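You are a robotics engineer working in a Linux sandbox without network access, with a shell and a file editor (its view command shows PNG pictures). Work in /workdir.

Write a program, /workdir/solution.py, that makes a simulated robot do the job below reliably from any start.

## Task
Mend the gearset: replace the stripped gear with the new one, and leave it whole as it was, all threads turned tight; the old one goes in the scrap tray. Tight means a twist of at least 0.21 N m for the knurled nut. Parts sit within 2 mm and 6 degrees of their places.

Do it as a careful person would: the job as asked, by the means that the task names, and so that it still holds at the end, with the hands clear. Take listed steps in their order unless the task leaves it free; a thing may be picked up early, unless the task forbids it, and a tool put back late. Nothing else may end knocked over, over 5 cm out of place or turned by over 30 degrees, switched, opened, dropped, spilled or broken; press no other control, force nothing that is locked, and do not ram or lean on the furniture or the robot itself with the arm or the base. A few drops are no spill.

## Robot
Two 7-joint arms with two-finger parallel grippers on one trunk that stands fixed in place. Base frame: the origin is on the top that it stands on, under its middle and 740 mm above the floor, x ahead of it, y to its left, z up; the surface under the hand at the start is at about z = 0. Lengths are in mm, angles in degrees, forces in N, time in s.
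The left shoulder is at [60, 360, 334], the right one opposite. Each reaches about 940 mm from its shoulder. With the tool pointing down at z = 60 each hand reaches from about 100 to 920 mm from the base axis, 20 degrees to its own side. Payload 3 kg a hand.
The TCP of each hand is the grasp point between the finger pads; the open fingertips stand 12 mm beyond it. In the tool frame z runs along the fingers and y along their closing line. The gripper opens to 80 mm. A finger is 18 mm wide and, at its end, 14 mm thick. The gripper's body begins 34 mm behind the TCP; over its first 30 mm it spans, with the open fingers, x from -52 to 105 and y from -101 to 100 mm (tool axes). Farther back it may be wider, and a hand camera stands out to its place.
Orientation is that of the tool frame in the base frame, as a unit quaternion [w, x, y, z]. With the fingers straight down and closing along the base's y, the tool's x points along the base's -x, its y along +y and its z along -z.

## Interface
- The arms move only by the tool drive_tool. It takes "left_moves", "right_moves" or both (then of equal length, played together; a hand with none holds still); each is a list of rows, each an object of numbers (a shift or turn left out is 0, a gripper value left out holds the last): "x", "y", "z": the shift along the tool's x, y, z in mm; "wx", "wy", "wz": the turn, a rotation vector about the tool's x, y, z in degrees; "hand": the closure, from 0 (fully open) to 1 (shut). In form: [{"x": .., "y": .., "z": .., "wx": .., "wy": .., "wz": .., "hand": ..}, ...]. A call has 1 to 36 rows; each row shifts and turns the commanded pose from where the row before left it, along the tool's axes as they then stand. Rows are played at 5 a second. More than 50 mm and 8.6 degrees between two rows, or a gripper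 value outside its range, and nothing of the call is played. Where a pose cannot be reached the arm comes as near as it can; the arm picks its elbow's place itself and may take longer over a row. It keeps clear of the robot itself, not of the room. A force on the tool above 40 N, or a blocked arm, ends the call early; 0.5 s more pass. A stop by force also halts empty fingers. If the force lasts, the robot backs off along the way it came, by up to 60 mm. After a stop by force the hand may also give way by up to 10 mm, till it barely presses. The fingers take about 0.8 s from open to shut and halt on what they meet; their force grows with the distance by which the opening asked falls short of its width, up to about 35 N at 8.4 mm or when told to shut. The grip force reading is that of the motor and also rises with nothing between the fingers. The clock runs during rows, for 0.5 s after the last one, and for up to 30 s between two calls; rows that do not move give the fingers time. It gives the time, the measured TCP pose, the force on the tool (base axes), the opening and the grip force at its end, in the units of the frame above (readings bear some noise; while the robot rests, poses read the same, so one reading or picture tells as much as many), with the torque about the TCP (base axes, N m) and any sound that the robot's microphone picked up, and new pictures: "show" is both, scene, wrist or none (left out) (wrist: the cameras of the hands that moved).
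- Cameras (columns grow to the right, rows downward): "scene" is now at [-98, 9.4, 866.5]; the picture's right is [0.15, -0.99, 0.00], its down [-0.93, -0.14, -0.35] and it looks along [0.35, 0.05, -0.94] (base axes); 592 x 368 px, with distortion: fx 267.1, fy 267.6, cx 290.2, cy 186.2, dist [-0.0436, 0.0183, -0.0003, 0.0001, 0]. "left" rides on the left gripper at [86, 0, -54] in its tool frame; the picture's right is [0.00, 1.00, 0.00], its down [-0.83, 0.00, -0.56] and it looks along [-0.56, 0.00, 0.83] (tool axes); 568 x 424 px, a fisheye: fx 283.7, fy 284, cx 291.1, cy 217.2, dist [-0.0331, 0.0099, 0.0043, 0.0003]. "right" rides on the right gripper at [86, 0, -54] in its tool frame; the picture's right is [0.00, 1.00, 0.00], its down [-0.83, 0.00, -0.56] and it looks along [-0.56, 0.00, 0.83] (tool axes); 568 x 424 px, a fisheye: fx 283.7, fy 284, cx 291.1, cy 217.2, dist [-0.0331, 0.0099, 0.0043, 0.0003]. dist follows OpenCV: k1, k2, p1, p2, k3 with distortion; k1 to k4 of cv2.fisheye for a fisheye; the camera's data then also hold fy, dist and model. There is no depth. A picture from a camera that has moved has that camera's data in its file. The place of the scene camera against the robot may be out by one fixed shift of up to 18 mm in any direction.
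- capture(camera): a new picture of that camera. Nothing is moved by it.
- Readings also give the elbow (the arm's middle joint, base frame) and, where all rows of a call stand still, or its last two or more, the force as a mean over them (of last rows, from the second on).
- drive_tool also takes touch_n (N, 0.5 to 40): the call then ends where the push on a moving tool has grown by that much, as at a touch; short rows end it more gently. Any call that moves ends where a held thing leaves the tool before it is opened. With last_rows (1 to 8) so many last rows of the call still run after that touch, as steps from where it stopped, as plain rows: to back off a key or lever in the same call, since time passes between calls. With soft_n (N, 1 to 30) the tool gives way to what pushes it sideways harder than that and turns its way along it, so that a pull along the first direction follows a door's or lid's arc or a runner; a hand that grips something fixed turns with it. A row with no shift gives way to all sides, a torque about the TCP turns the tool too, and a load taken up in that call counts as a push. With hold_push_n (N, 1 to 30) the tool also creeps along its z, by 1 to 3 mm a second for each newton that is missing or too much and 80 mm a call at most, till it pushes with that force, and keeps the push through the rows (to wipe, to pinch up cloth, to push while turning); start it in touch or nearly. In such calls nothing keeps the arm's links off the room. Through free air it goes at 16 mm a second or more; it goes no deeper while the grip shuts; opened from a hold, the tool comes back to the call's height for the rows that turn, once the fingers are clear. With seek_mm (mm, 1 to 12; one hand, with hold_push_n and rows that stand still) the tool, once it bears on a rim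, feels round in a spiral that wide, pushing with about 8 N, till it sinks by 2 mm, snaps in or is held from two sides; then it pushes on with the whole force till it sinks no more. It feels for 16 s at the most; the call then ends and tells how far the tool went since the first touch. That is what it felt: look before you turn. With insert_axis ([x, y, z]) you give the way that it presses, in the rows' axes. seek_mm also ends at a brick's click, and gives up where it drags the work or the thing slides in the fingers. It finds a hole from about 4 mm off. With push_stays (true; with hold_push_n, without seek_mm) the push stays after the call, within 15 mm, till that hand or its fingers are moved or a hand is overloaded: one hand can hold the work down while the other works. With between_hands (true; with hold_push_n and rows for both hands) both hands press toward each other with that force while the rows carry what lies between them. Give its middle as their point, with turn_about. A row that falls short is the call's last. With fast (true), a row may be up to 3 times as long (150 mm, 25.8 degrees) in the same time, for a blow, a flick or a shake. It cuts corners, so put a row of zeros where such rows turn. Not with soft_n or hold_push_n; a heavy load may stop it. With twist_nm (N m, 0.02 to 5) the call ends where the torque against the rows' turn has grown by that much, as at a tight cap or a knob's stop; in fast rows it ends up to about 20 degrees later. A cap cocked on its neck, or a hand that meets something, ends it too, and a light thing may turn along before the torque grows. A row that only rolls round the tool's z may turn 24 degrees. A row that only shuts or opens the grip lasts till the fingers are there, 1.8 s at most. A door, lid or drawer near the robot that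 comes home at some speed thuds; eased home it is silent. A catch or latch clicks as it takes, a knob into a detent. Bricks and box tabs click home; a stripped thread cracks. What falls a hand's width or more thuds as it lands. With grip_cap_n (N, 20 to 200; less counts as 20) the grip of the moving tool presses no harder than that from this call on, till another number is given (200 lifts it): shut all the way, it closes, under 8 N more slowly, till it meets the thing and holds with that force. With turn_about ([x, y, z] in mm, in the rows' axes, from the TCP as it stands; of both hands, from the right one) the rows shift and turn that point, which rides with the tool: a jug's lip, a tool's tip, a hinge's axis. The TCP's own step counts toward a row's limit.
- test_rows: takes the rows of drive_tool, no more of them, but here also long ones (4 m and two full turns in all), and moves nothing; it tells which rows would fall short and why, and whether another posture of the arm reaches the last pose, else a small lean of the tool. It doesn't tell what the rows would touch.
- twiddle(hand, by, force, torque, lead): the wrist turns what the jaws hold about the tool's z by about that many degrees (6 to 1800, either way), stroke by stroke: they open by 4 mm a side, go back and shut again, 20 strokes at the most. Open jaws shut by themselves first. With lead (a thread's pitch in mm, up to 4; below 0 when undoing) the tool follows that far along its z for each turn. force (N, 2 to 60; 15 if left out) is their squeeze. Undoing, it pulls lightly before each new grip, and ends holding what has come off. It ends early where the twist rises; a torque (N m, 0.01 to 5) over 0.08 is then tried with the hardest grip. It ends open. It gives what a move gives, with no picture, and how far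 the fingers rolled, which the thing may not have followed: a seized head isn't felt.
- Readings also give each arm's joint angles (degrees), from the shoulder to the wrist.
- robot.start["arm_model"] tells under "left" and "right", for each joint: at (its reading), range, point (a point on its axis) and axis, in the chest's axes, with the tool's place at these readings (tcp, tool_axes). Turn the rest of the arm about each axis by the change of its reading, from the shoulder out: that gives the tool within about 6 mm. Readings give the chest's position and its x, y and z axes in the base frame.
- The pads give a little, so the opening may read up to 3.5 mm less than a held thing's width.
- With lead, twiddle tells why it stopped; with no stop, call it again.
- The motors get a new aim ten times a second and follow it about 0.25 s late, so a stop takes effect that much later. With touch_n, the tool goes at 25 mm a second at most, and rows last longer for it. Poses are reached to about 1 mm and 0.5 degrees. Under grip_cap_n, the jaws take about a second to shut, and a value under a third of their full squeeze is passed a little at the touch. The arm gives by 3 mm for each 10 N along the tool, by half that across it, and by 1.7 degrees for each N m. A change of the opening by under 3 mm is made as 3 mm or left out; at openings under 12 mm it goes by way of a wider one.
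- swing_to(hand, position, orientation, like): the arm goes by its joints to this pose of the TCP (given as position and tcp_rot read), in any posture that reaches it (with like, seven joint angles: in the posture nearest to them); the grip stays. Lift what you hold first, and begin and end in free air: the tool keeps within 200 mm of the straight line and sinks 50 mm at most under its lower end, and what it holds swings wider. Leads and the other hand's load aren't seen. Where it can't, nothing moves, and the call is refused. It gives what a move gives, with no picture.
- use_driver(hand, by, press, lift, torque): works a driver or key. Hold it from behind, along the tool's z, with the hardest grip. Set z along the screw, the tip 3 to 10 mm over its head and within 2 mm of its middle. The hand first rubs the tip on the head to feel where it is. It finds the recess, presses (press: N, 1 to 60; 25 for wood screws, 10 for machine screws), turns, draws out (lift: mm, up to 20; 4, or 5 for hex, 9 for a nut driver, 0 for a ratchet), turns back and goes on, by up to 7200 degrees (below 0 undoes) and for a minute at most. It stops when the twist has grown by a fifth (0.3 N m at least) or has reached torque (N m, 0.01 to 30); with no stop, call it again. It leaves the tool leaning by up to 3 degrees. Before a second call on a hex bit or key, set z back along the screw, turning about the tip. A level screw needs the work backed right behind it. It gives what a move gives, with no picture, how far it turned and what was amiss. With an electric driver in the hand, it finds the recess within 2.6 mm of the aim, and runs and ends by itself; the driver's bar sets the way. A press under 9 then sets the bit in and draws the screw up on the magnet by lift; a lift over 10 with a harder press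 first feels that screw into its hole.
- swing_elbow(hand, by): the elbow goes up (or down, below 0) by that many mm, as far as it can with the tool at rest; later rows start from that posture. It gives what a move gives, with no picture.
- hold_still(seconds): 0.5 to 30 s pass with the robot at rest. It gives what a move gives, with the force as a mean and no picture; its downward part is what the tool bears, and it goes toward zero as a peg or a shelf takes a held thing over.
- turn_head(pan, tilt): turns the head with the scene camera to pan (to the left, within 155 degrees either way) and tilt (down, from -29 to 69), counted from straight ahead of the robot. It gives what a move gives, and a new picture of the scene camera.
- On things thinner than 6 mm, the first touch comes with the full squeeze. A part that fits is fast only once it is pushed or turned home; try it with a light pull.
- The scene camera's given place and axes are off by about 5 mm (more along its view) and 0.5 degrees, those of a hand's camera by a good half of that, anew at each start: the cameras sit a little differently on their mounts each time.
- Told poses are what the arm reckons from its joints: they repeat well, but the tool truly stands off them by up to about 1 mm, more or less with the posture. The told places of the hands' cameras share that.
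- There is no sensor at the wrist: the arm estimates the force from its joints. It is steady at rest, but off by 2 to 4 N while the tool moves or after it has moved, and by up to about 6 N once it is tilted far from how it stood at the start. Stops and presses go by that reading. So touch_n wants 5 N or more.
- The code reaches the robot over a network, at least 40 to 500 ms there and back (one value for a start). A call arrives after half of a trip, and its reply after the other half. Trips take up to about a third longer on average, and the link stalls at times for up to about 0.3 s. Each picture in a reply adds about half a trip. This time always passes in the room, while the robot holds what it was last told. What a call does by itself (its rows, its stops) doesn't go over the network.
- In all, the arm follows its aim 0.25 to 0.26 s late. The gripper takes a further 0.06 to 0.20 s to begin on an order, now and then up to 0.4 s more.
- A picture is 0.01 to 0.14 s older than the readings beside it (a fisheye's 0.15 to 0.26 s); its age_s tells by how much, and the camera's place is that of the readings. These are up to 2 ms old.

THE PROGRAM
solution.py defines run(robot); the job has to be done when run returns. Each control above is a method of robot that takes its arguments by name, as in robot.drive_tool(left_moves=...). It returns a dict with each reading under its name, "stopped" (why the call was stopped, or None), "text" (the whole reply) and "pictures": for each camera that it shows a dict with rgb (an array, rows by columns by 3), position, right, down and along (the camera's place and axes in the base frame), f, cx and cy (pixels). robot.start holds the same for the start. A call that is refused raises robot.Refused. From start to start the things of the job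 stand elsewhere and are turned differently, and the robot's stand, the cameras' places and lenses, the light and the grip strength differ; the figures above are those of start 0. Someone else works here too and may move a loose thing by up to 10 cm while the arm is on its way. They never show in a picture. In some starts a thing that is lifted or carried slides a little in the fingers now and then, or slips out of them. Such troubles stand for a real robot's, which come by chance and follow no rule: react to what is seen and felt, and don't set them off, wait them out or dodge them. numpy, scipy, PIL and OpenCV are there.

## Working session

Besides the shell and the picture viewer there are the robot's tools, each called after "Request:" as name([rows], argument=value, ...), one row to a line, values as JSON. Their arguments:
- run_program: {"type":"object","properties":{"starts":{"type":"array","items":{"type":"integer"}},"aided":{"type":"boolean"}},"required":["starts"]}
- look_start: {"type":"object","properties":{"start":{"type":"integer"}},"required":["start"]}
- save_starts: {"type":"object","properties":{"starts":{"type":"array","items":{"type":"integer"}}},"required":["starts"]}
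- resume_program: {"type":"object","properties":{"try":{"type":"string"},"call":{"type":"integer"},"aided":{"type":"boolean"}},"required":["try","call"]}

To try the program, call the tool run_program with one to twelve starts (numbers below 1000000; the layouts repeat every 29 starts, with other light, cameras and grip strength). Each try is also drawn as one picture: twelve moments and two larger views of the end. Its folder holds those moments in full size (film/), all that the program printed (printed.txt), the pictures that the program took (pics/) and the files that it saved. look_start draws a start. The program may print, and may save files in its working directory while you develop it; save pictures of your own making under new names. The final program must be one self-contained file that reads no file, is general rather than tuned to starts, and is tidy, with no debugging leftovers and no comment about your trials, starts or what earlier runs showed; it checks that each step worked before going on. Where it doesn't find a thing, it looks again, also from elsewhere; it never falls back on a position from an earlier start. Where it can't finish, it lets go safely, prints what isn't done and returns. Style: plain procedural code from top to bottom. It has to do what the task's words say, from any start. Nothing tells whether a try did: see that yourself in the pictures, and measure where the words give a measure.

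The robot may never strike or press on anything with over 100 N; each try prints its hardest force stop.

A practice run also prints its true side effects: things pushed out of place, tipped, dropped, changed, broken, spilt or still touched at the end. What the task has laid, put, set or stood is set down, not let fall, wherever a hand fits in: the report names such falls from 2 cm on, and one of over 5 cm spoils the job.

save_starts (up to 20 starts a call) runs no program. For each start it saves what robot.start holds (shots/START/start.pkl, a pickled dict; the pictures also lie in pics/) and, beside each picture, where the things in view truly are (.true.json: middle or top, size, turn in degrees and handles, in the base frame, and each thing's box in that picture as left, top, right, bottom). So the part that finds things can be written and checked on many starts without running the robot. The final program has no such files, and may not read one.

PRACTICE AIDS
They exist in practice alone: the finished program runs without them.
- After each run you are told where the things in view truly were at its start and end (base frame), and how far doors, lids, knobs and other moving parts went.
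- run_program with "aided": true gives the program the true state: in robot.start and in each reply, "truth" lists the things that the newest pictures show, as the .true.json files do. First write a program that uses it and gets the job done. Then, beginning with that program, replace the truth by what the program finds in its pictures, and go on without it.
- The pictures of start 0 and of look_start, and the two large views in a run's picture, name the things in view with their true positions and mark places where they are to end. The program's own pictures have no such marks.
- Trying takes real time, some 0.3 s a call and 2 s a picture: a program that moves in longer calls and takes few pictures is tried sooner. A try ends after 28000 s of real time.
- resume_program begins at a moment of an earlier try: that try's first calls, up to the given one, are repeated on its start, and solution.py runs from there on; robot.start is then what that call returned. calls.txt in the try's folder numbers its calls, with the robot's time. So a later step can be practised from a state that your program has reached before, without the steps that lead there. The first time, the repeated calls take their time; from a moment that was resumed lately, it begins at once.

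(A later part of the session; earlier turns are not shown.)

```bash
cd /workdir; cat src/40_find.py src/70_survey.py
```

```text
# ---------------------------------------------------------------- finding things

def middle(name, frame):
    return carried(frame, np.array([0, 0, PARTS[name]["height"] / 2]))[0]


def turned_over(name):
    return pose((0, 0, PARTS[name]["height"]), (180, 0, 0))


def slant_of(frame):
    """How far a part is from lying flat, on either face."""
    return min(tilt_of(frame), 180 - tilt_of(frame))


def laid_flat(name, frame, floor):
    """The pose that a part takes when it settles on a floor at this height."""
    flat = pose((*middle(name, frame)[:2], floor), (0, 0, yaw_of(frame)))
    return flat @ turned_over(name) if name in SIDED and frame[2, 2] < 0 else flat


def extent_of(body):
    return np.hypot(body.edges[:, 0], body.edges[:, 1]).max()


def colour_layer(shots, colour, places):
    """The share of a colour at a grid of places, as a mean over the pictures that show them."""
    total, views = 0, 0.1
    for shot in shots:
        spots = project(shot, places)
        inside = in_picture(shot, spots)
        total = total + inside * sample(shot.colours[colour], spots)
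        views = views + inside * (1 - sample(shot.hand_mask, spots))
    return (total / views).astype(np.float32)


def openness(room, places):
    """How likely a part is to lie at these places: 1 on the bare bench, less near low things, 0 on tall ones."""
    heights = heights_at(room, places)
    return np.select([(places[..., 0] < -60) | (heights >= 70), heights > 0], [0, 0.7], 1)


def colour_search(body, shots, attitudes, centre, radius, step, room=None):
    """Poses near `centre`, a point on the support, at which the body's colours suit the pictures; the best first.

    With a map of the room, open places come first.
    """
    extent = extent_of(body)
    rim, size = int((1.3 * extent + 30) / step), 2 * int(radius / step) + 1
    across = (np.arange(size + 2 * rim) - size // 2 - rim) * step
    places = np.dstack(np.meshgrid(centre[0] + across, centre[1] + across, centre[2:], indexing="ij"))
    allowed = 1 if room is None else openness(room, places[rim:rim + size, rim:rim + size])
    layers, found = {}, []
    for attitude in attitudes:
        groups = [(colour, carried(attitude, points), False) for colour, points in body.patches.items()]
        if body.halo:
            groups.append((body.halo, ring(1.3 * extent + 3, 4, 16)[:, :3], True))
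        score = allowed
        for colour, points, absent in groups:
            share = 0
            for i, j, level in np.round(points / (step, step, 5)).astype(int) + (rim, rim, 0):
                if (colour, level) not in layers:
                    layers[colour, level] = colour_layer(shots, colour, places + (0, 0, 5 * level))
                share = share + layers[colour, level][i:i + size, j:j + size] / len(points)
            score = score * (0.25 + (1 - share if absent else share))
        tops = np.argwhere((score > 0) & (score == ndimage.maximum_filter(score, int(extent / step) + 2)))
        for i, j in tops[np.argsort(-score[tuple(tops.T)])[:12]]:
            found.append((score[i, j], pose(places[i + rim, j + rim]) @ attitude))
    return [frame for _, frame in sorted(found, key=lambda entry: -entry[0])]


def by_place(frames, places, each):
    """Of ranked poses, the first few at each of the first few distinct places."""
    groups = []
    for frame in frames:
        near = [group for group in groups if apart(group[0], frame) < 35]
        if near:
            near[0].append(frame)
        elif len(groups) < places:
            groups.append([frame])
    return [frame for group in groups for frame in group[:each]]


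def match_of(body, shots, frame, others=()):
    return edge_match(body, shots, frame, others) * colour_match(body, shots, frame, others)


def best_fit(body, shots, guesses, spread, others=()):
    """Fit each guess by its edges; gives the best match and its pose."""
    frames = [fit_pose(body, shots, guess, spread, (6, 4, 3, 2, 1.5), others) for guess in guesses]
    matches = [match_of(body, shots, frame, others) for frame in frames]
    return (max(matches), frames[np.argmax(matches)]) if frames else (0.0, None)


def seat_of(job, name):
    """Where the part belongs in the gearset."""
    x, y = PINS[job.pin] if name in (OLD, NEW) else (0, 0)
    return job.poses[MOTOR] @ pose((x, y, PARTS[name]["seat"]))


def is_seated(job, name):
    if name not in job.poses or tilt_of(job.poses[name]) > 5:
        return False
    offset = (inverse(seat_of(job, name)) @ job.poses[name])[:3, 3]
    return np.hypot(offset[0], offset[1]) < 2 and abs(offset[2]) < 1.8


def gearset_shape(job, without=None):
    """The motor with its two sound gears and the parts that are in their seats."""
    placed = [(SHAPES[MOTOR], pose())]
    placed += [(SHAPES[NEW], pose((*pin, 65), (0, 0, job.phase))) for k, pin in enumerate(PINS) if k != job.pin]
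    placed += [(SHAPES[name], inverse(job.poses[MOTOR]) @ seat_of(job, name))
               for name in PARTS if name != without and is_seated(job, name)]
    return combined(placed)


def solids_of(job, without=None):
    """The solids of the gearset and the tray in the base frame."""
    solids = [moved_solid(job.poses[MOTOR], solid) for solid in gearset_shape(job, without).solids]
    if TRAY in job.poses and without != TRAY:
        solids += [moved_solid(job.poses[TRAY], solid) for solid in SHAPES[TRAY].solids]
    return solids


def move_gearset(job, frame):
    """Take a new pose for the gearset, and the seated parts along with it."""
    for name in [name for name in PARTS if is_seated(job, name)]:
        job.poses[name] = frame @ inverse(job.poses[MOTOR]) @ job.poses[name]
    job.poses[MOTOR] = frame


def sight_gearset(job, shots, centre, radius):
    """The match and pose of the gearset, sought anywhere near `centre`."""
    body = gearset_shape(job)
    guesses = colour_search(body, shots, [spun(yaw) for yaw in range(0, 360, 6)], centre, radius, 4)
    return best_fit(body, shots, by_place(guesses, 1, 2), (5, 5, 4, 0.2, 0.2, 4))


def worn_pin(job, shots):
    """The number of the pin whose gear is not white."""
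    return int(np.argmin([colour_match(SHAPES[NEW], shots, job.poses[MOTOR] @ pose((*pin, 65))) for pin in PINS]))


def sight_tray(job, shots, centre, radius, others=()):
    guesses = colour_search(SHAPES[TRAY], shots, [spun(yaw) for yaw in range(0, 180, 6)], centre, radius, 4)
    return best_fit(SHAPES[TRAY], shots, by_place(guesses, 2, 2), (5, 5, 1, 0.1, 0.1, 4),
                    solids_of(job, TRAY) + list(others))


def attitudes(name, tilts):
    """The ways in which a part may lie at these tilts, as poses over the origin of its support."""
    found = []
    for tilt in tilts:
        for heading in range(0, 360, 30) if tilt % 180 else (0,):
            for spin in range(0, 120, 10) if name == RETAINER else (0,):
                frame = spun(heading) @ pose(turn=(tilt, 0, 0)) @ spun(spin)
                depth = carried(frame, SHAPES[name].edges[:, :3])[:, 2].min()
                found.append(pose(-np.array([*middle(name, frame)[:2], depth])) @ frame)
    return found


def fit_part(name, shots, guesses, spread, others):
    """Like best_fit, with a second pass for the turn about the part's own axis."""
    match, frame = best_fit(SHAPES[name], shots, guesses, spread, others)
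    if frame is None or not PARTS[name]["turn"]:
        return match, frame
    return best_fit(SHAPES[name], shots, [frame @ spun(a) for a in (-5, 0, 5)], np.divide(spread, 2), others)


def sight_flat(job, name, shots, frame, radius):
    """The match and pose of a part that lies flat near this pose, on the same face and floor."""
    floor = middle(name, frame) - (0, 0, PARTS[name]["height"] / 2)
    guesses = colour_search(SHAPES[name], shots, attitudes(name, [0 if frame[2, 2] > 0 else 180]), floor, radius, 2)
    return fit_part(name, shots, [frame] + by_place(guesses, 2, 2), (4, 4, 0.5, 0.2, 0.2, 6), solids_of(job, name))


def sight_on_peg(job, name, shots):
    """The match and pose of a part that is on its shaft or pin, at whatever height and turn."""
    part, body, seat, others = PARTS[name], SHAPES[name], seat_of(job, name), solids_of(job, name)
    guesses = [seat @ pose((0, 0, up)) @ turn for turn in attitudes(name, (0, 180) if name in SIDED else (0,))
               for up in np.arange(0, min(part["peg"] - part["seat"], 18), 2)]
    guesses.sort(key=lambda guess: -edge_match(body, shots, guess, others, 1.5) * colour_match(body, shots, guess, others))
    return fit_part(name, shots, guesses[:3], (0.2, 0.2, 1.5, 0.7, 0.7, 4), others)


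def sight_fallen(job, name, shots, centre, radius):
    """The match and pose of a part that may lie in any way near `centre`, on the bench or on the gearset."""
    body, others, motor = SHAPES[name], solids_of(job, name), job.poses[MOTOR][:3, 3]
    tilts = np.array((0, 20, 40) if name == RETAINER else (0, 20, 40, 65, 90))
    lying = attitudes(name, sorted({*tilts, *(180 - tilts)}) if name in SIDED else tilts)
    areas, guesses, sightings = [(centre * (1, 1, 0), radius, 8)], [], []
    if np.linalg.norm((centre - motor)[:2]) < radius:
        areas += [(motor + (0, 0, level), 66, 5) for level in (63, 80)]
        sightings.append(sight_on_peg(job, name, shots))
    for floor, reach, count in areas:
        frames = colour_search(body, shots, lying, floor, reach, 3, job.room)[:400]
        guesses += by_place([frame for frame in frames if is_possible(job, name, frame)], 3, count)
    match, frame = fit_part(name, shots, guesses, (5, 5, 5, 12, 12, 12), others)
    if frame is not None and is_possible(job, name, frame):
        sightings.append((match - 0.03, frame))
        if slant_of(frame) < 12 and middle(name, frame)[2] < 12:
            sides = [frame, frame @ turned_over(name)] if name in SIDED else [frame]
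            sightings += [sight_flat(job, name, shots, laid_flat(name, side, 0), 10) for side in sides]
    return max(sightings, key=lambda entry: entry[0], default=(0.0, None))


def is_possible(job, name, frame):
    """Whether a part can be there: not inside the gearset, in another part's place or in something tall."""
    centre = middle(name, frame)
    others = [middle(other, job.poses[other]) for other in PARTS if other != name and other in job.poses]
    others += list(carried(job.poses[MOTOR], np.array([(*pin, 72) for k, pin in enumerate(PINS) if k != job.pin])))
    x, y, z = middle(name, inverse(job.poses[MOTOR]) @ frame)
    return (np.linalg.norm(others - centre, axis=1).min() > 10 and (np.hypot(x, y) > 55 or z > 60)
            and z > 0 and openness(job.room, centre) > 0)


# ---------------------------------------------------------------- getting to know the bench

def survey(job, stations):
    """Pictures of the bench by both hands from high up; a station is x, the distance from the middle, yaw and lean."""
    shots = []
    for hand, side in zip(HANDS, (1, -1)):
        for x, aside, yaw, lean in stations:
            goal = downward((x, side * aside, 400), yaw, lean)
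            if job.room is None:
                swing(job, hand, posture(job.arms[hand], goal), goal)
            else:
                rest(job, other_hand(hand))
                travel(job, hand, obstacles(job), posture(job.arms[hand], goal), goal)
            shots.append(look(job, hand))
    return shots


def levelled(frame):
    return pose((frame[0, 3], frame[1, 3], 0), (0, 0, yaw_of(frame)))


def calibrate(job, hand):
    """Find how the camera really sits on the hand, from pictures of the gearset from three sides."""
    shots, sightings = [], []
    for distance in (200, 170, 170, 200, 230):
        shot = look_at(job, [hand], carried(job.poses[MOTOR], np.array([0, 0, 85]))[0], distance, shots)
        if shot is not None:
            match, frame = sight_gearset(job, [shot], levelled(job.poses[MOTOR])[:3, 3], 130)
            if match > GEARSET_MATCH:
                if apart(frame, job.poses[MOTOR]) > 25:
                    shots, sightings = [], []
                move_gearset(job, levelled(frame))
                shots.append(shot)
                sightings.append(frame)
        if len(shots) == 3:
            break
    else:
        raise GiveUp("the gearset could not be seen from close by")
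    rates = np.vstack([np.hstack([np.eye(3)[:, :2], -shot.camera[:3, :3]]) for shot in shots] + [0.1 * np.eye(5)[2:]])
    first = np.linalg.lstsq(rates, np.concatenate([frame[:3, 3] for frame in sightings] + [np.zeros(3)]), rcond=None)[0]
    job.mounts[hand] = job.mounts[hand] @ pose(first[2:])
    base = pose((*first[:2], 0), (0, 0, yaw_of(sightings[-1])))

    def place(x, shot):
        return shot.camera @ inverse(pose(x[:3], x[3:6])) @ inverse(shot.camera) @ nudged(base, [*x[6:9], 0, 0, x[9]])

    x = fit(gearset_shape(job), remount(job, shots), place, (2, 2, 2, 0.3, 0.3, 0.3, 2, 2, 0.5, 1), (4, 3, 2, 1.5, 1.5))
    job.mounts[hand] = job.mounts[hand] @ pose(x[:3], x[3:6])
    move_gearset(job, nudged(base, [*x[6:8], 0, 0, 0, x[9]]))
    return remount(job, shots)


def prepare(robot):
    job = SimpleNamespace(robot=robot, now=robot.start, poses={MOTOR: pose()}, hints={}, held={}, room=None,
                          pin=0, phase=0.0, tight=False, failed=[], arms={hand: make_arm(robot.start, hand) for hand in HANDS})
    job.aim = {hand: tool_of(job, hand) for hand in HANDS}
    job.mounts = {hand: MOUNT for hand in HANDS}
    for name in (NUT, SLEEVE, RETAINER, OLD):
        job.poses[name] = seat_of(job, name)
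    return job


def explore(job):
    """Look over the bench, find the gearset, the tray and the new gear, and calibrate both cameras."""
    shots = []
    swing(job, "right", REST, tool_at(job.arms["right"], REST))
    for stations in SURVEYS:
        shots += survey(job, stations)
        match, frame = sight_gearset(job, shots, BENCH, 500)
        if match > 0.1:
            break
    else:
        raise GiveUp("the gearset was not found")
    move_gearset(job, levelled(frame))
    job.worker = max(HANDS, key=lambda hand: np.linalg.norm(job.arms[hand].point[0] - frame[:3, 3]))
    map_room(job, shots)
    calibrate(job, other_hand(job.worker))
    close = calibrate(job, job.worker)
    job.pin = worn_pin(job, close)
    job.poses[OLD] = seat_of(job, OLD)
    remount(job, shots)
    match, frame = sight_tray(job, shots, BENCH, 500)
    if match > TRAY_MATCH:
        job.poses[TRAY] = frame
    for spot in likely_spots(job, NEW, shots)[:1]:
        job.poses[NEW] = pose(spot)
    map_room(job, shots + close)


def register(job, shot, others=()):
    """Measure the gearset afresh in this picture."""
    body, expected = gearset_shape(job), levelled(job.poses[MOTOR])
    frame = fit_pose(body, [shot], expected, (2, 2, 1.5, 0.1, 0.1, 0.5), (4, 3, 2, 1.5, 1.5), others)
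    if match_of(body, [shot], frame, others) > GEARSET_MATCH:
        move_gearset(job, frame)
        return
    match, frame = sight_gearset(job, [shot], expected[:3, 3], 140)
    if match > GEARSET_MATCH:
        move_gearset(job, levelled(frame))
    raise Setback("the gearset is not where it was")


def tooth_phase(job, shot, others=()):
    """By how much the two sound gears are turned from having a tooth point at the shaft."""
    phases = np.arange(-7.5, 7.5, 0.5)
    flanks = shape([teeth(14)], [], {})
    marks = [sum(edge_match(flanks, [shot], job.poses[MOTOR] @ pose((*pin, 65), (0, 0, phase)), others)
                 for k, pin in enumerate(PINS) if k != job.pin) for phase in phases]
    return float(np.angle(np.sum(marks * np.exp(2j * np.pi * phases / 15)), deg=True) / 24)


def is_on_peg(job, name):
    x, y, z = middle(name, inverse(seat_of(job, name)) @ job.poses[name])
    return np.hypot(x, y) < 3 and z > 0 and slant_of(job.poses[name]) < 8


def observe(job, name, shot):
    """Measure a part afresh in this picture, where it was or near by; notes it as lost if it is not there."""
    known = job.poses[name]
    if is_on_peg(job, name):
        register(job, shot)
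        match, frame = sight_on_peg(job, name, [shot])
    elif slant_of(known) < 1:
        match, frame = sight_flat(job, name, [shot], known, 24)
    else:
        match, frame = best_fit(SHAPES[name], [shot], [known], (1, 1, 0.7, 2, 2, 2), solids_of(job, name))
    if match < PART_MATCH:
        lose(job, name, known)
        raise Setback(f"the {name} is not where it was")
    job.poses[name] = frame


def likely_spots(job, name, shots, tilt=0):
    """Places on the bench at which pictures from afar show the part's colour, the likeliest first."""
    frames = colour_search(SHAPES[name], shots, attitudes(name, [tilt]), BENCH, 700, 4, job.room)
    return [middle(name, frame) * (1, 1, 0) for frame in by_place(frames, 12, 1) if is_possible(job, name, frame)]


def inspect(job, name, spot):
    """Look at a place closely from two sides; says whether the thing was found near it."""
    shots = []
    for _ in range(2):
        shot = look_at(job, HANDS, spot, 200, shots)
        shots += [] if shot is None else [shot]
    if not shots:
        return False
    match, frame = sight_tray(job, shots, spot, 130) if name == TRAY else sight_fallen(job, name, shots, spot, 130)
    found = match > (TRAY_MATCH if name == TRAY else FOUND_MATCH) and np.linalg.norm((frame[:3, 3] - spot)[:2]) < 70
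    if found:
        job.poses[name] = frame
        unmap(job, name)
    elif match > 0.1 and np.linalg.norm((frame[:3, 3] - spot)[:2]) >= 70:
        job.hints[name] = frame[:3, 3]
    return found


def search(job, name):
    """Find a thing: near where it was last, on the gearset, then all over the bench."""
    for _ in range(2):
        if name in job.hints and inspect(job, name, job.hints.pop(name)):
            return
    for stations in SURVEYS:
        shots = survey(job, stations)
        if name == TRAY:
            spots = [sight_tray(job, shots, BENCH, 500)[1][:3, 3]]
        else:
            flat, on_edge = likely_spots(job, name, shots), likely_spots(job, name, shots, 90)
            spots = flat[:1] + [job.poses[MOTOR][:3, 3] + (0, 0, 60)] + on_edge[:1] + flat[1:3] + on_edge[1:3]
        for number, spot in enumerate(spots):
            if any(np.linalg.norm(spot - earlier) < 40 for earlier in spots[:number]):
                continue
            if inspect(job, name, spot) or name in job.hints and inspect(job, name, job.hints.pop(name)):
                return
    raise GiveUp(f"the {name} was not found")
```

```bash
cd /workdir; cat src/80_job.py
```

```text
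# ---------------------------------------------------------------- taking and laying down

LEANS = (0, -10, -18, 10, 20, 30, 40)
PLAY = 18  # by how much the open fingers are wider than what they take


def by_an_arm(name, frame):
    """An upside-down retainer is gripped between the end of an arm and the far side of its hub."""
    return name == RETAINER and frame[2, 2] < 0


def span_of(name, frame):
    return 58.0 if by_an_arm(name, frame) else 2 * PARTS[name]["radius"]


def grasps(name, frame, leans):
    """The tool poses that take a part across its middle, and what speaks against each."""
    part, goals, costs = PARTS[name], [], []
    axis = frame[:3, 2] * np.sign(frame[2, 2])
    over = axis if slant_of(frame) < 60 else np.array([0, 0, 1.0])
    turns = np.arange(30, 360, 60) if by_an_arm(name, frame) else np.arange(7.5 * (name == NEW), 360, 15)
    for turn in turns:
        across, centre = (frame @ spun(turn))[:3, 1], middle(name, frame)
        if abs(across[2]) > 0.55:
            continue
        if by_an_arm(name, frame):
            centre = centre + 15.5 * across * (1 if turn % 120 == 90 else -1)
        level = pose()
        level[:3, 1], level[:3, 2] = across, (across * across[2] - (0, 0, 1)) / np.sqrt(1 - across[2] ** 2)
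        level[:3, 0] = np.cross(across, level[:3, 2])
        square = np.degrees(np.arctan2(-axis @ level[:3, 0], -axis @ level[:3, 2]))
        for lean in ([square] if abs(square) < 45 else []) + [lean for lean in leans if abs(lean - square) > 4]:
            for up in (0, 2.5):
                place = centre + over * (part["grip"] - part["height"] / 2 + up)
                goals.append(pose(place) @ level @ pose(turn=(0, lean, 0)))
                costs.append(8 * up + 40 * abs(across[2]) + (lean != square) * (45 + 0.5 * abs(lean - square)))
    return goals, costs


def lift_for(job, name):
    """How far over its place a part is clear of what is round it."""
    on_top = np.linalg.norm((job.poses[name] - job.poses[MOTOR])[:2, 3]) < 70
    return max(25, 148 - middle(name, job.poses[name])[2]) if on_top else 60


def approach(job, name, hands):
    """Bring an open hand down round a part, looking first; `hands` tells what speaks against each hand."""
    for _ in range(3):
        planned, lift, leans = job.poses[name], lift_for(job, name), () if is_on_peg(job, name) else LEANS
        maps, width = obstacles(job, name), span_of(name, planned) + PLAY
        goals, costs = grasps(name, planned, leans)
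        ways = {hand: rank(job, hand, maps, goals, np.add(costs, hands[hand]), lift, hand_points(width))
                for hand in hands}
        for hand in sorted((hand for hand in hands if ways[hand]), key=lambda hand: ways[hand][0][0]):
            set_width(job, hand, width)
            goal = hover(job, hand, obstacles(job), ways[hand], lift)
            if goal is not None:
                break
        else:
            raise GiveUp(f"no hand gets at the {name}")
        observe(job, name, look(job, hand))
        shift = middle(name, job.poses[name]) - middle(name, planned)
        if np.linalg.norm(shift) < 10 and planned[:3, 2] @ job.poses[name][:3, 2] > 0.9:
            goal = min(grasps(name, job.poses[name], leans)[0],
                       key=lambda other: askew(other, goal) + apart(other, pose(shift) @ goal))
            drive(job, hand, raised(goal, lift))
            drive(job, hand, raised(goal, 25), touch_n=15)
            if drive(job, hand, goal, 5, touch_n=10) or apart(job.aim[hand], goal) < 2.5:
                return hand
            rise(job, hand, goal[2, 3] + lift)
            lose(job, name, job.poses[name])
            raise Setback(f"the hand met something on its way down to the {name}")
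    raise Setback(f"the {name} does not stay in its place")


def grip(job, hand, name, frame):
    """Shut the fingers; says whether they stand as wide as the part, and opens them again if not."""
    span = span_of(name, frame)
    set_width(job, hand, 0)
    if -(9 if name == OLD else 4.5) < width_of(job, hand) - span < 2.5:
        return True
    set_width(job, hand, span + PLAY)
    return False


def hold(job, hand, name, frame):
    """Count the part at this pose as held; the fingers have drawn it to their middle."""
    held = inverse(tool_of(job, hand)) @ frame
    if not by_an_arm(name, frame):
        held[1, 3] -= middle(name, held)[1]
    job.poses.pop(name, None)
    job.held[hand] = name, held


def take(job, name, hands):
    """Pick a part up and lift it clear; gives the hand."""
    hand = approach(job, name, hands)
    height = job.aim[hand][2, 3] + lift_for(job, name)
    if not grip(job, hand, name, job.poses[name]):
        rise(job, hand, height)
        lose(job, name, job.poses[name])
        raise Setback(f"the fingers did not close on the {name}")
    hold(job, hand, name, job.poses[name])
    if not rise(job, hand, height):
        release(job, hand, height)
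        raise Setback(f"the {name} did not come free")
    return hand


def release(job, hand, height):
    """Let go and draw the hand up to this height."""
    name, frame = job.held.pop(hand)
    job.poses[name] = tool_of(job, hand) @ frame
    set_width(job, hand, width_of(job, hand) + PLAY)
    rise(job, hand, height)


def measure_hold(job, hand, shot):
    """Measure how the part sits in the fingers, where it may have slid.

    Its distance from the camera is unsure, so a small shift across the fingers is put down to that.
    """
    name, known = job.held[hand]
    starts = [nudged(known, (x, 0, z, 0, 0, 0)) for x, z in ((0, 0), (3, 0), (-3, 0), (0, 3), (0, -3), (0, 6), (0, 9))]
    frames = [nudged(start, fit(SHAPES[name], [shot], lambda x, shot: shot.tool @ nudged(start, x),
                                (2, 1, 2, 0.1, 0.1, 3), (6, 4, 3, 2, 1.5, 1.5))) for start in starts]
    matches = [match_of(SHAPES[name], [shot], shot.tool @ frame) for frame in frames]
    frame = frames[np.argmax(matches)]
    sight = middle(name, frame) - job.mounts[hand][:3, 3]
    excess = (frame - known)[0, 3] / sight[0]
    if max(matches) > HELD_MATCH:
        job.held[hand] = name, pose(-excess * sight) @ frame if abs(excess) < 0.045 else frame


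def held_solids(job, hand):
    name, frame = job.held[hand]
    return [moved_solid(tool_of(job, hand) @ frame, solid) for solid in SHAPES[name].solids]


def ways_down(job, hand, maps, places, costs, lift):
    """The ranked ways to lay the held part, as flat as can be, on one of these places."""
    name, frame = job.held[hand]
    goals, totals = [], []
    square = np.degrees(np.arctan(-frame[0, 2] / frame[2, 2]))
    for lean in [*LEANS, np.clip(-square, -18, 40)]:
        for yaw in range(0, 360, 15 if len(places) < 30 else 30):
            turn = downward((0, 0, 0), yaw, lean)
            lowest = np.vstack([carried(turn @ frame, SHAPES[name].edges[:, :3]), carried(turn, hand_points(0))])
            frames = np.tile(turn, (len(places), 1, 1))
            frames[:, :3, 3] = places - (*middle(name, turn @ frame)[:2], lowest[:, 2].min() - 0.1)
            goals.append(frames)
            totals.append(costs + 2 * slant_of(turn @ frame) + 60 * (name in SIDED and (turn @ frame)[2, 2] < 0))
    return rank(job, hand, maps, np.vstack(goals), np.concatenate(totals), lift, hand_points(width_of(job, hand) + PLAY))


def set_down(job, hand, goal, lift, floor):
    """Lower the held part till it touches, let go and see how it lies."""
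    name = job.held[hand][0]
    if not drive(job, hand, raised(goal, 14), 8, touch_n=10) or (
            not drive(job, hand, raised(goal, -5), 2, touch_n=6) and job.aim[hand][2, 3] > goal[2, 3] + 12):
        rise(job, hand, goal[2, 3] + lift)
        shun(job, goal, 55, 30)
        raise Setback(f"something is in the way under the {name}")
    release(job, hand, goal[2, 3] + lift)
    job.poses[name] = laid_flat(name, job.poses[name], floor)
    observe(job, name, look(job, hand))


def behind_something(job, base, places):
    """For each place: whether an arm from this base would have to reach over something tall."""
    lines = base + np.linspace(0, 1, 60)[:, None, None] * (places - base)
    return ((heights_at(job.room, lines) > 140) & (np.linalg.norm(lines - base, axis=2) > 180)).any(0)


def lay_on_bench(job, hand, next_hand):
    """Lay the held part on a free place close by, from where `next_hand` can take it."""
    maps, grid = obstacles(job), GRID[::8, ::8]
    gap = heights_at(CELL * ndimage.distance_transform_edt(maps.snug == 0), grid)
    room = heights_at(CELL * ndimage.distance_transform_edt(maps.snug < 40), grid)
    free = (gap > extent_of(SHAPES[job.held[hand][0]]) + 24) & (grid[..., 0] > 110)
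    places = np.column_stack([grid[free], np.zeros(free.sum())])
    costs = 0.1 * np.linalg.norm(places[:, :2] - job.aim[hand][:2, 3], axis=1) + 0.3 * (110 - room[free]).clip(0)
    costs += 0.1 * np.linalg.norm(places - job.poses[MOTOR][:3, 3], axis=1)
    costs += 0.4 * (190 - np.linalg.norm(places, axis=1)).clip(0)
    if NEW in job.poses:
        costs += 0.4 * (120 - np.linalg.norm(places - job.poses[NEW][:3, 3], axis=1)).clip(0)
    for user in HANDS:
        base = job.arms[user].point[0, :2]
        span = np.linalg.norm(places[:, :2] - base, axis=1)
        if user in (hand, next_hand):
            costs += (3 if user == next_hand else 0.4) * (np.abs(span - 560) - 200).clip(0)
            costs += 80 * behind_something(job, base, places[:, :2])
        else:
            costs += 0.4 * (290 - span).clip(0)
    best = np.argsort(costs)[:150]
    ways = ways_down(job, hand, maps, places[best], costs[best], 60) if len(best) else []
    if not ways:
        raise GiveUp("there is no free place on the bench")
    goal = hover(job, hand, maps, ways, 60)
    if goal is None:
        shun(job, ways[0][1], 30)
        raise Setback("the hand does not get to the free place")
    set_down(job, hand, goal, 60, 0)


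def turn_over(job, giver):
    """Pass a part that is held upside-down to the other hand, which takes it from the far side."""
    taker, maps = other_hand(giver), obstacles(job)
    name, frame = job.held[giver]
    toward = 90 if giver == "left" else -90
    places = [pose((x, y, z), (0, 0, heading)) @ pose(turn=(toward, 0, 0)) @ spun(turn)
              for x in (220, 280, 340) for y in (-60, 0, 60) for z in (220, 280, 340, 400)
              for heading in (-25, 0, 25) for turn in range(0, 360, 45)]
    offers = rank(job, giver, maps, places, [0.1 * place[2, 3] for place in places], 0, skin_of(job, giver))
    crosswise = [frame @ downward((0, 0, PARTS[name]["grip"] + 1), yaw_of(inverse(frame)) + turn) for turn in (90, -90)]
    goals = [offer @ grasp for _, offer, _ in offers for grasp in crosswise]
    ways = rank(job, taker, maps, goals, np.repeat([cost for cost, _, _ in offers], 2), 0, hand_points(60))
    rest(job, taker)
    for _, goal, joints in ways[:12:3]:
        _, offer, offer_joints = offers[np.argmin([apart(other, goal) + askew(other, goal) for other in goals]) // 2]
        back = goal @ pose((0, 0, -90))
        set_width(job, taker, 2 * PARTS[name]["radius"] + PLAY)
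        if travel(job, giver, maps, offer_joints, offer) and travel(
                job, taker, maps, solve(job.arms[taker], back[None], joints[None])[0][0], back):
            break
    else:
        raise GiveUp(f"the hands cannot meet to turn the {name} over")
    measure_hold(job, giver, look(job, giver))
    part = tool_of(job, giver) @ job.held[giver][1]
    goal = part @ inverse(offer @ frame) @ goal
    drive(job, taker, goal @ pose((0, 0, -30)))
    drive(job, taker, goal, 4, touch_n=8)
    passed = apart(job.aim[taker], goal) < 5 and grip(job, taker, name, pose())
    if passed:
        del job.held[giver]
        job.held[taker] = name, inverse(tool_of(job, taker)) @ part
        set_width(job, giver, width_of(job, giver) + PLAY)
    free = giver if passed else taker
    drive(job, free, job.aim[free] @ pose((0, 0, -90)))
    rest(job, free)


# ---------------------------------------------------------------- the scrap tray

def in_tray(job, name):
    if TRAY not in job.poses:
        return False
    x, y, z = middle(name, inverse(job.poses[TRAY]) @ job.poses[name])
    return abs(x) < 44 and abs(y) < 29 and z < 20


def lay_in_tray(job, hand):
    """Lay the held gear in the tray; says False if this hand cannot get there."""
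    maps, planned = obstacles(job), job.poses[TRAY]
    offsets = np.array([(x, y, 0) for x in (-15, 0, 15) for y in (-8, 0, 8)])
    places = carried(levelled(planned), offsets) + (0, 0, TRAY_FLOOR)
    ways = ways_down(job, hand, maps, places, 0.3 * np.abs(offsets).sum(1), 100)
    goal = hover(job, hand, maps, [way for way in ways if way[0] < 110], 100)
    if goal is None:
        return False
    match, frame = best_fit(SHAPES[TRAY], [look(job, hand)], [planned], (3, 3, 1, 0.1, 0.1, 2),
                            solids_of(job, TRAY) + held_solids(job, hand))
    if match < TRAY_MATCH:
        lose(job, TRAY, planned)
        shun(job, planned, 170)
        return False
    job.poses[TRAY] = frame
    goal = pose((*(frame - planned)[:2, 3], 0)) @ goal
    drive(job, hand, raised(goal, 50))
    set_down(job, hand, goal, 100, TRAY_FLOOR)
    return True


def scrap(job, name):
    """One move of the stripped gear toward the tray."""
    if TRAY not in job.poses:
        search(job, TRAY)
    spans = {hand: np.linalg.norm(job.arms[hand].point[0, :2] - job.poses[TRAY][:2, 3]) for hand in HANDS}
    better = job.worker if spans[job.worker] > 270 else other_hand(job.worker)
    hand = take(job, name, either_hand(job, name, better))
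    if not lay_in_tray(job, hand):
        job.failed.append((name, hand))
        lay_on_bench(job, hand, other_hand(hand))


# ---------------------------------------------------------------- the nut

def roll(job, by, lead, step=20, **options):
    """Turn the working hand clockwise, as seen from above, and let it sink by `lead` for each turn."""
    count, sink = int(abs(by) / step) + 1, lead * by / 360
    goal = job.aim[job.worker] @ pose((0, 0, sink), (0, 0, by))
    return play(job, job.worker, [{"wz": by / count, "z": sink / count}] * count, goal, **options)


def free_roll(job, sense):
    """How far the working hand may turn, up to half a turn, clockwise (sense 1) or against it (-1)."""
    hand, turns = job.worker, sense * np.arange(10, 191, 10)
    wrist = joints_of(job, hand)[6] + roll_sense(job.arms[hand]) * turns
    low, high = job.arms[hand].limits[6]
    tools = np.array([job.aim[hand] @ spun(turn) for turn in turns])
    free = (clearance(job.room, tools, hand_points(60)) > 0) & (wrist > low + 15) & (wrist < high - 15)
    return sense * 10.0 * min(18, np.cumprod(free).sum())


def centre_on_nut(job, height):
    hand = job.worker
    drive(job, hand, downward((*job.poses[MOTOR][:2, 3], height), yaw_of(job.aim[hand]) + 180), 5)


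def regrip_nut(job, sense, height):
    """Open, wind the hand back from a stroke in this sense, and shut it round the nut again at this height."""
    hand = job.worker
    set_width(job, hand, 44)
    roll(job, free_roll(job, -sense), 0)
    centre_on_nut(job, height)
    if not grip(job, hand, NUT, pose()):
        rise(job, hand, 165)
        lose(job, NUT, job.poses[MOTOR])
        raise Setback("the fingers did not close on the nut")


def nut_is_loose(job):
    """Pull lightly at the nut; a loose one stays lifted."""
    hand = job.worker
    start, height = job.aim[hand], tool_of(job, hand)[2, 3]
    drive(job, hand, raised(start, 4), 1)
    if tool_of(job, hand)[2, 3] > height + 2.5:
        return True
    drive(job, hand, start, 1)
    return False


def undo_nut(job):
    """Turn the nut off its thread, stroke by stroke, and lift it clear."""
    hand = approach(job, NUT, {job.worker: 0})
    held = inverse(tool_of(job, hand)) @ job.poses[NUT]
    job.tight = False
    for _ in range(24):
        regrip_nut(job, -1, job.aim[hand][2, 3])
        roll(job, free_roll(job, -1), PITCH)
        if nut_is_loose(job):
            hold(job, hand, NUT, tool_of(job, hand) @ held)
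            rise(job, hand, 155)
            return hand
    set_width(job, hand, 44)
    rise(job, hand, 165)
    raise Setback("the nut does not come off")


def twiddle_nut(job):
    """Let the wrist turn the nut on; says whether it came up against the torque and stands a second try."""
    hand, height = job.worker, seat_of(job, NUT)[2, 3] + PARTS[NUT]["grip"] + 1
    set_width(job, hand, 44)
    centre_on_nut(job, height)
    reply = note(job, job.robot.twiddle(hand=hand, by=1800, lead=PITCH, force=30, torque=TORQUE))
    job.aim[hand] = tool_of(job, hand)
    if "rose to the torque" not in (reply["stopped"] or ""):
        return False
    regrip_nut(job, 1, height)
    roll(job, 24, 0, 2, twist_nm=0.85 * TORQUE)
    return "torque grew" in (job.now["stopped"] or "")


def tighten_nut(job):
    """Start the nut, which the hand stands round, on its thread and turn it down till it is tight."""
    hand = job.worker
    for _ in range(4):
        regrip_nut(job, 1, job.aim[hand][2, 3])
        roll(job, free_roll(job, 1), PITCH, 10, twist_nm=TORQUE)
    if nut_is_loose(job):
        hold(job, hand, NUT, pose((*job.aim[hand][:2, 3], job.aim[hand][2, 3] - PARTS[NUT]["grip"])))
        rise(job, hand, 155)
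        raise Setback("the nut did not take to its thread")
    tight = any(twiddle_nut(job) for _ in range(6))
    set_width(job, hand, 50)
    rise(job, hand, 158)
    observe(job, NUT, look(job, hand))
    job.tight = tight
    if not tight:
        raise Setback("the nut does not come tight")


# ---------------------------------------------------------------- taking apart and building up

def either_hand(job, name, better):
    """What speaks against each hand for a part: that it is not the better one, or has failed with it."""
    return {hand: 45 * (hand != better) + 150 * job.failed.count((name, hand)) for hand in HANDS}


def take_off(job, name):
    hand = undo_nut(job) if name == NUT and is_on_peg(job, NUT) else take(job, name, either_hand(job, name, job.worker))
    lay_on_bench(job, hand, job.worker)


def is_off(job, name):
    x, y, z = middle(name, inverse(job.poses[MOTOR]) @ job.poses[name])
    return z < 40 or np.hypot(x, y) > 80


def seat_turns(job, name):
    """The turns about its axis with which the part fits its seat."""
    return np.arange(0, 360, PARTS[name]["turn"] or 15) + (job.phase if name == NEW else 0)


def aim_at_seat(job, hand):
    """Look at the held part and its seat; gives the tool pose, near the present one, that seats it."""
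    shot = look(job, hand)
    measure_hold(job, hand, shot)
    name, frame = job.held[hand]
    register(job, shot, held_solids(job, hand))
    seat = pose(seat_of(job, name)[:3, 3], (0, 0, yaw_of(job.poses[MOTOR])))
    if name == NEW:
        job.phase = tooth_phase(job, shot, held_solids(job, hand))
    turns = seat_turns(job, name) if PARTS[name]["turn"] else [yaw_of(inverse(seat) @ shot.tool @ frame)]
    return min((seat @ spun(turn) @ inverse(frame) for turn in turns), key=lambda goal: askew(shot.tool, goal))


def push(job, hand, rows, **options):
    """Press the held part straight down while the rows are played."""
    down = (-job.aim[hand][2, :3]).tolist()
    if "seek_mm" in options:
        options["insert_axis"] = down
    reply = job.robot.drive_tool(**{hand + "_moves": rows}, hold_push_n=10, **options)
    job.aim[hand] = tool_of(SimpleNamespace(now=reply), hand)
    note(job, reply)


def slide_home(job, hand, goal):
    """Lower the held part onto its peg, feeling for the bore and the turn; says whether it got down to the goal."""
    name = job.held[hand][0]
    drive(job, hand, raised(goal, -1), 2, touch_n=8)
    for _ in range(2):
        if tool_of(job, hand)[2, 3] > goal[2, 3] + 1.5:
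            push(job, hand, [{"x": 0}] * 3, seek_mm=3)
        if tool_of(job, hand)[2, 3] > goal[2, 3] + 1.5 and PARTS[name]["turn"]:
            push(job, hand, [{"wz": 0.8 * sense} for sense in [1] * 6 + [-1] * 12 + [1] * 6])
    return tool_of(job, hand)[2, 3] < goal[2, 3] + 2.5


def insert(job, hand):
    """Put the held part on its shaft or pin; says False if the hand still has it."""
    name, frame = job.held[hand]
    part, maps = PARTS[name], obstacles(job)
    lift, stop = 142 - part["seat"], THREAD if name == NUT else 0
    goals = [seat_of(job, name) @ spun(turn) @ inverse(frame) for turn in seat_turns(job, name)]
    ways = rank(job, hand, maps, goals, np.zeros(len(goals)), lift, hand_points(width_of(job, hand) + PLAY) - (0, 0, 2))
    if hover(job, hand, maps, [way for way in ways if hand == job.worker or way[0] < 50], lift) is None:
        return False
    goal = aim_at_seat(job, hand)
    drive(job, hand, raised(goal, lift))
    drive(job, hand, raised(goal, part["peg"] - part["seat"] + 4), 8, touch_n=10)
    if not slide_home(job, hand, raised(goal, stop)):
        rise(job, hand, goal[2, 3] + lift)
        return False
    if name == NUT:
        job.poses[NUT] = tool_of(job, hand) @ job.held.pop(hand)[1]
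        tighten_nut(job)
    else:
        release(job, hand, goal[2, 3] + lift)
        job.poses[name] = seat_of(job, name)
        observe(job, name, look(job, hand))
    return True


def put_on(job, name):
    """One move of a part toward its seat."""
    if name == NUT and is_on_peg(job, NUT) and job.poses[NUT][2, 2] > 0:
        approach(job, NUT, {job.worker: 0})
        tighten_nut(job)
        return
    hand = take(job, name, either_hand(job, name, job.worker))
    facing = -job.held[hand][1][2, 2] if name in SIDED else abs(job.held[hand][1][2, 2])
    if facing < -0.7:
        turn_over(job, hand)
    elif facing < 0.99:
        shun(job, job.aim[hand], 30)
        lay_on_bench(job, hand, job.worker if name == NUT or (name, hand) in job.failed else hand)
    elif name == NUT and hand != job.worker or not insert(job, hand):
        job.failed += [(name, hand)] * (hand != job.worker)
        lay_on_bench(job, hand, job.worker)


def is_home(job, name):
    return is_seated(job, name) and (name != NUT or job.tight)


def bring(job, name, arrived, move):
    """Repeat a move of a part, looking for it where need be, till it has arrived."""
    for _ in range(14):
        try:
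            for hand in list(job.held):
                lay_on_bench(job, hand, job.worker)
            if name not in job.poses:
                search(job, name)
            if arrived(job, name):
                return
            move(job, name)
        except Setback as trouble:
            print("Setback:", trouble)
    raise GiveUp(f"the {name} could not be brought to its place")


def mend(job):
    explore(job)
    for name in (NUT, SLEEVE, RETAINER):
        bring(job, name, is_off, take_off)
    bring(job, OLD, in_tray, scrap)
    for name in (NEW, RETAINER, SLEEVE, NUT):
        bring(job, name, is_home, put_on)


def let_go(job, hand):
    """Put down what the hand holds, at worst right below it, and draw the arm back."""
    for lay in (lay_on_bench, lay_on_bench, lay_below):
        if hand in job.held:
            with suppress(Setback, GiveUp, job.robot.Refused):
                lay(job, hand, hand)
    with suppress(Setback, job.robot.Refused):
        set_width(job, hand, min(80, width_of(job, hand) + PLAY))
        rise(job, hand, 170)
        if job.room is not None:
            rest(job, hand)


def lay_below(job, hand, _):
    height = job.aim[hand][2, 3]
    drive(job, hand, raised(job.aim[hand], -height), 3, touch_n=6)
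    release(job, hand, height)


def run(robot):
    job = prepare(robot)
    try:
        mend(job)
        print("The gearset is mended.")
    except (GiveUp, Setback, robot.Refused) as trouble:
        print("Not done:", trouble)
    for hand in HANDS:
        let_go(job, hand)
```

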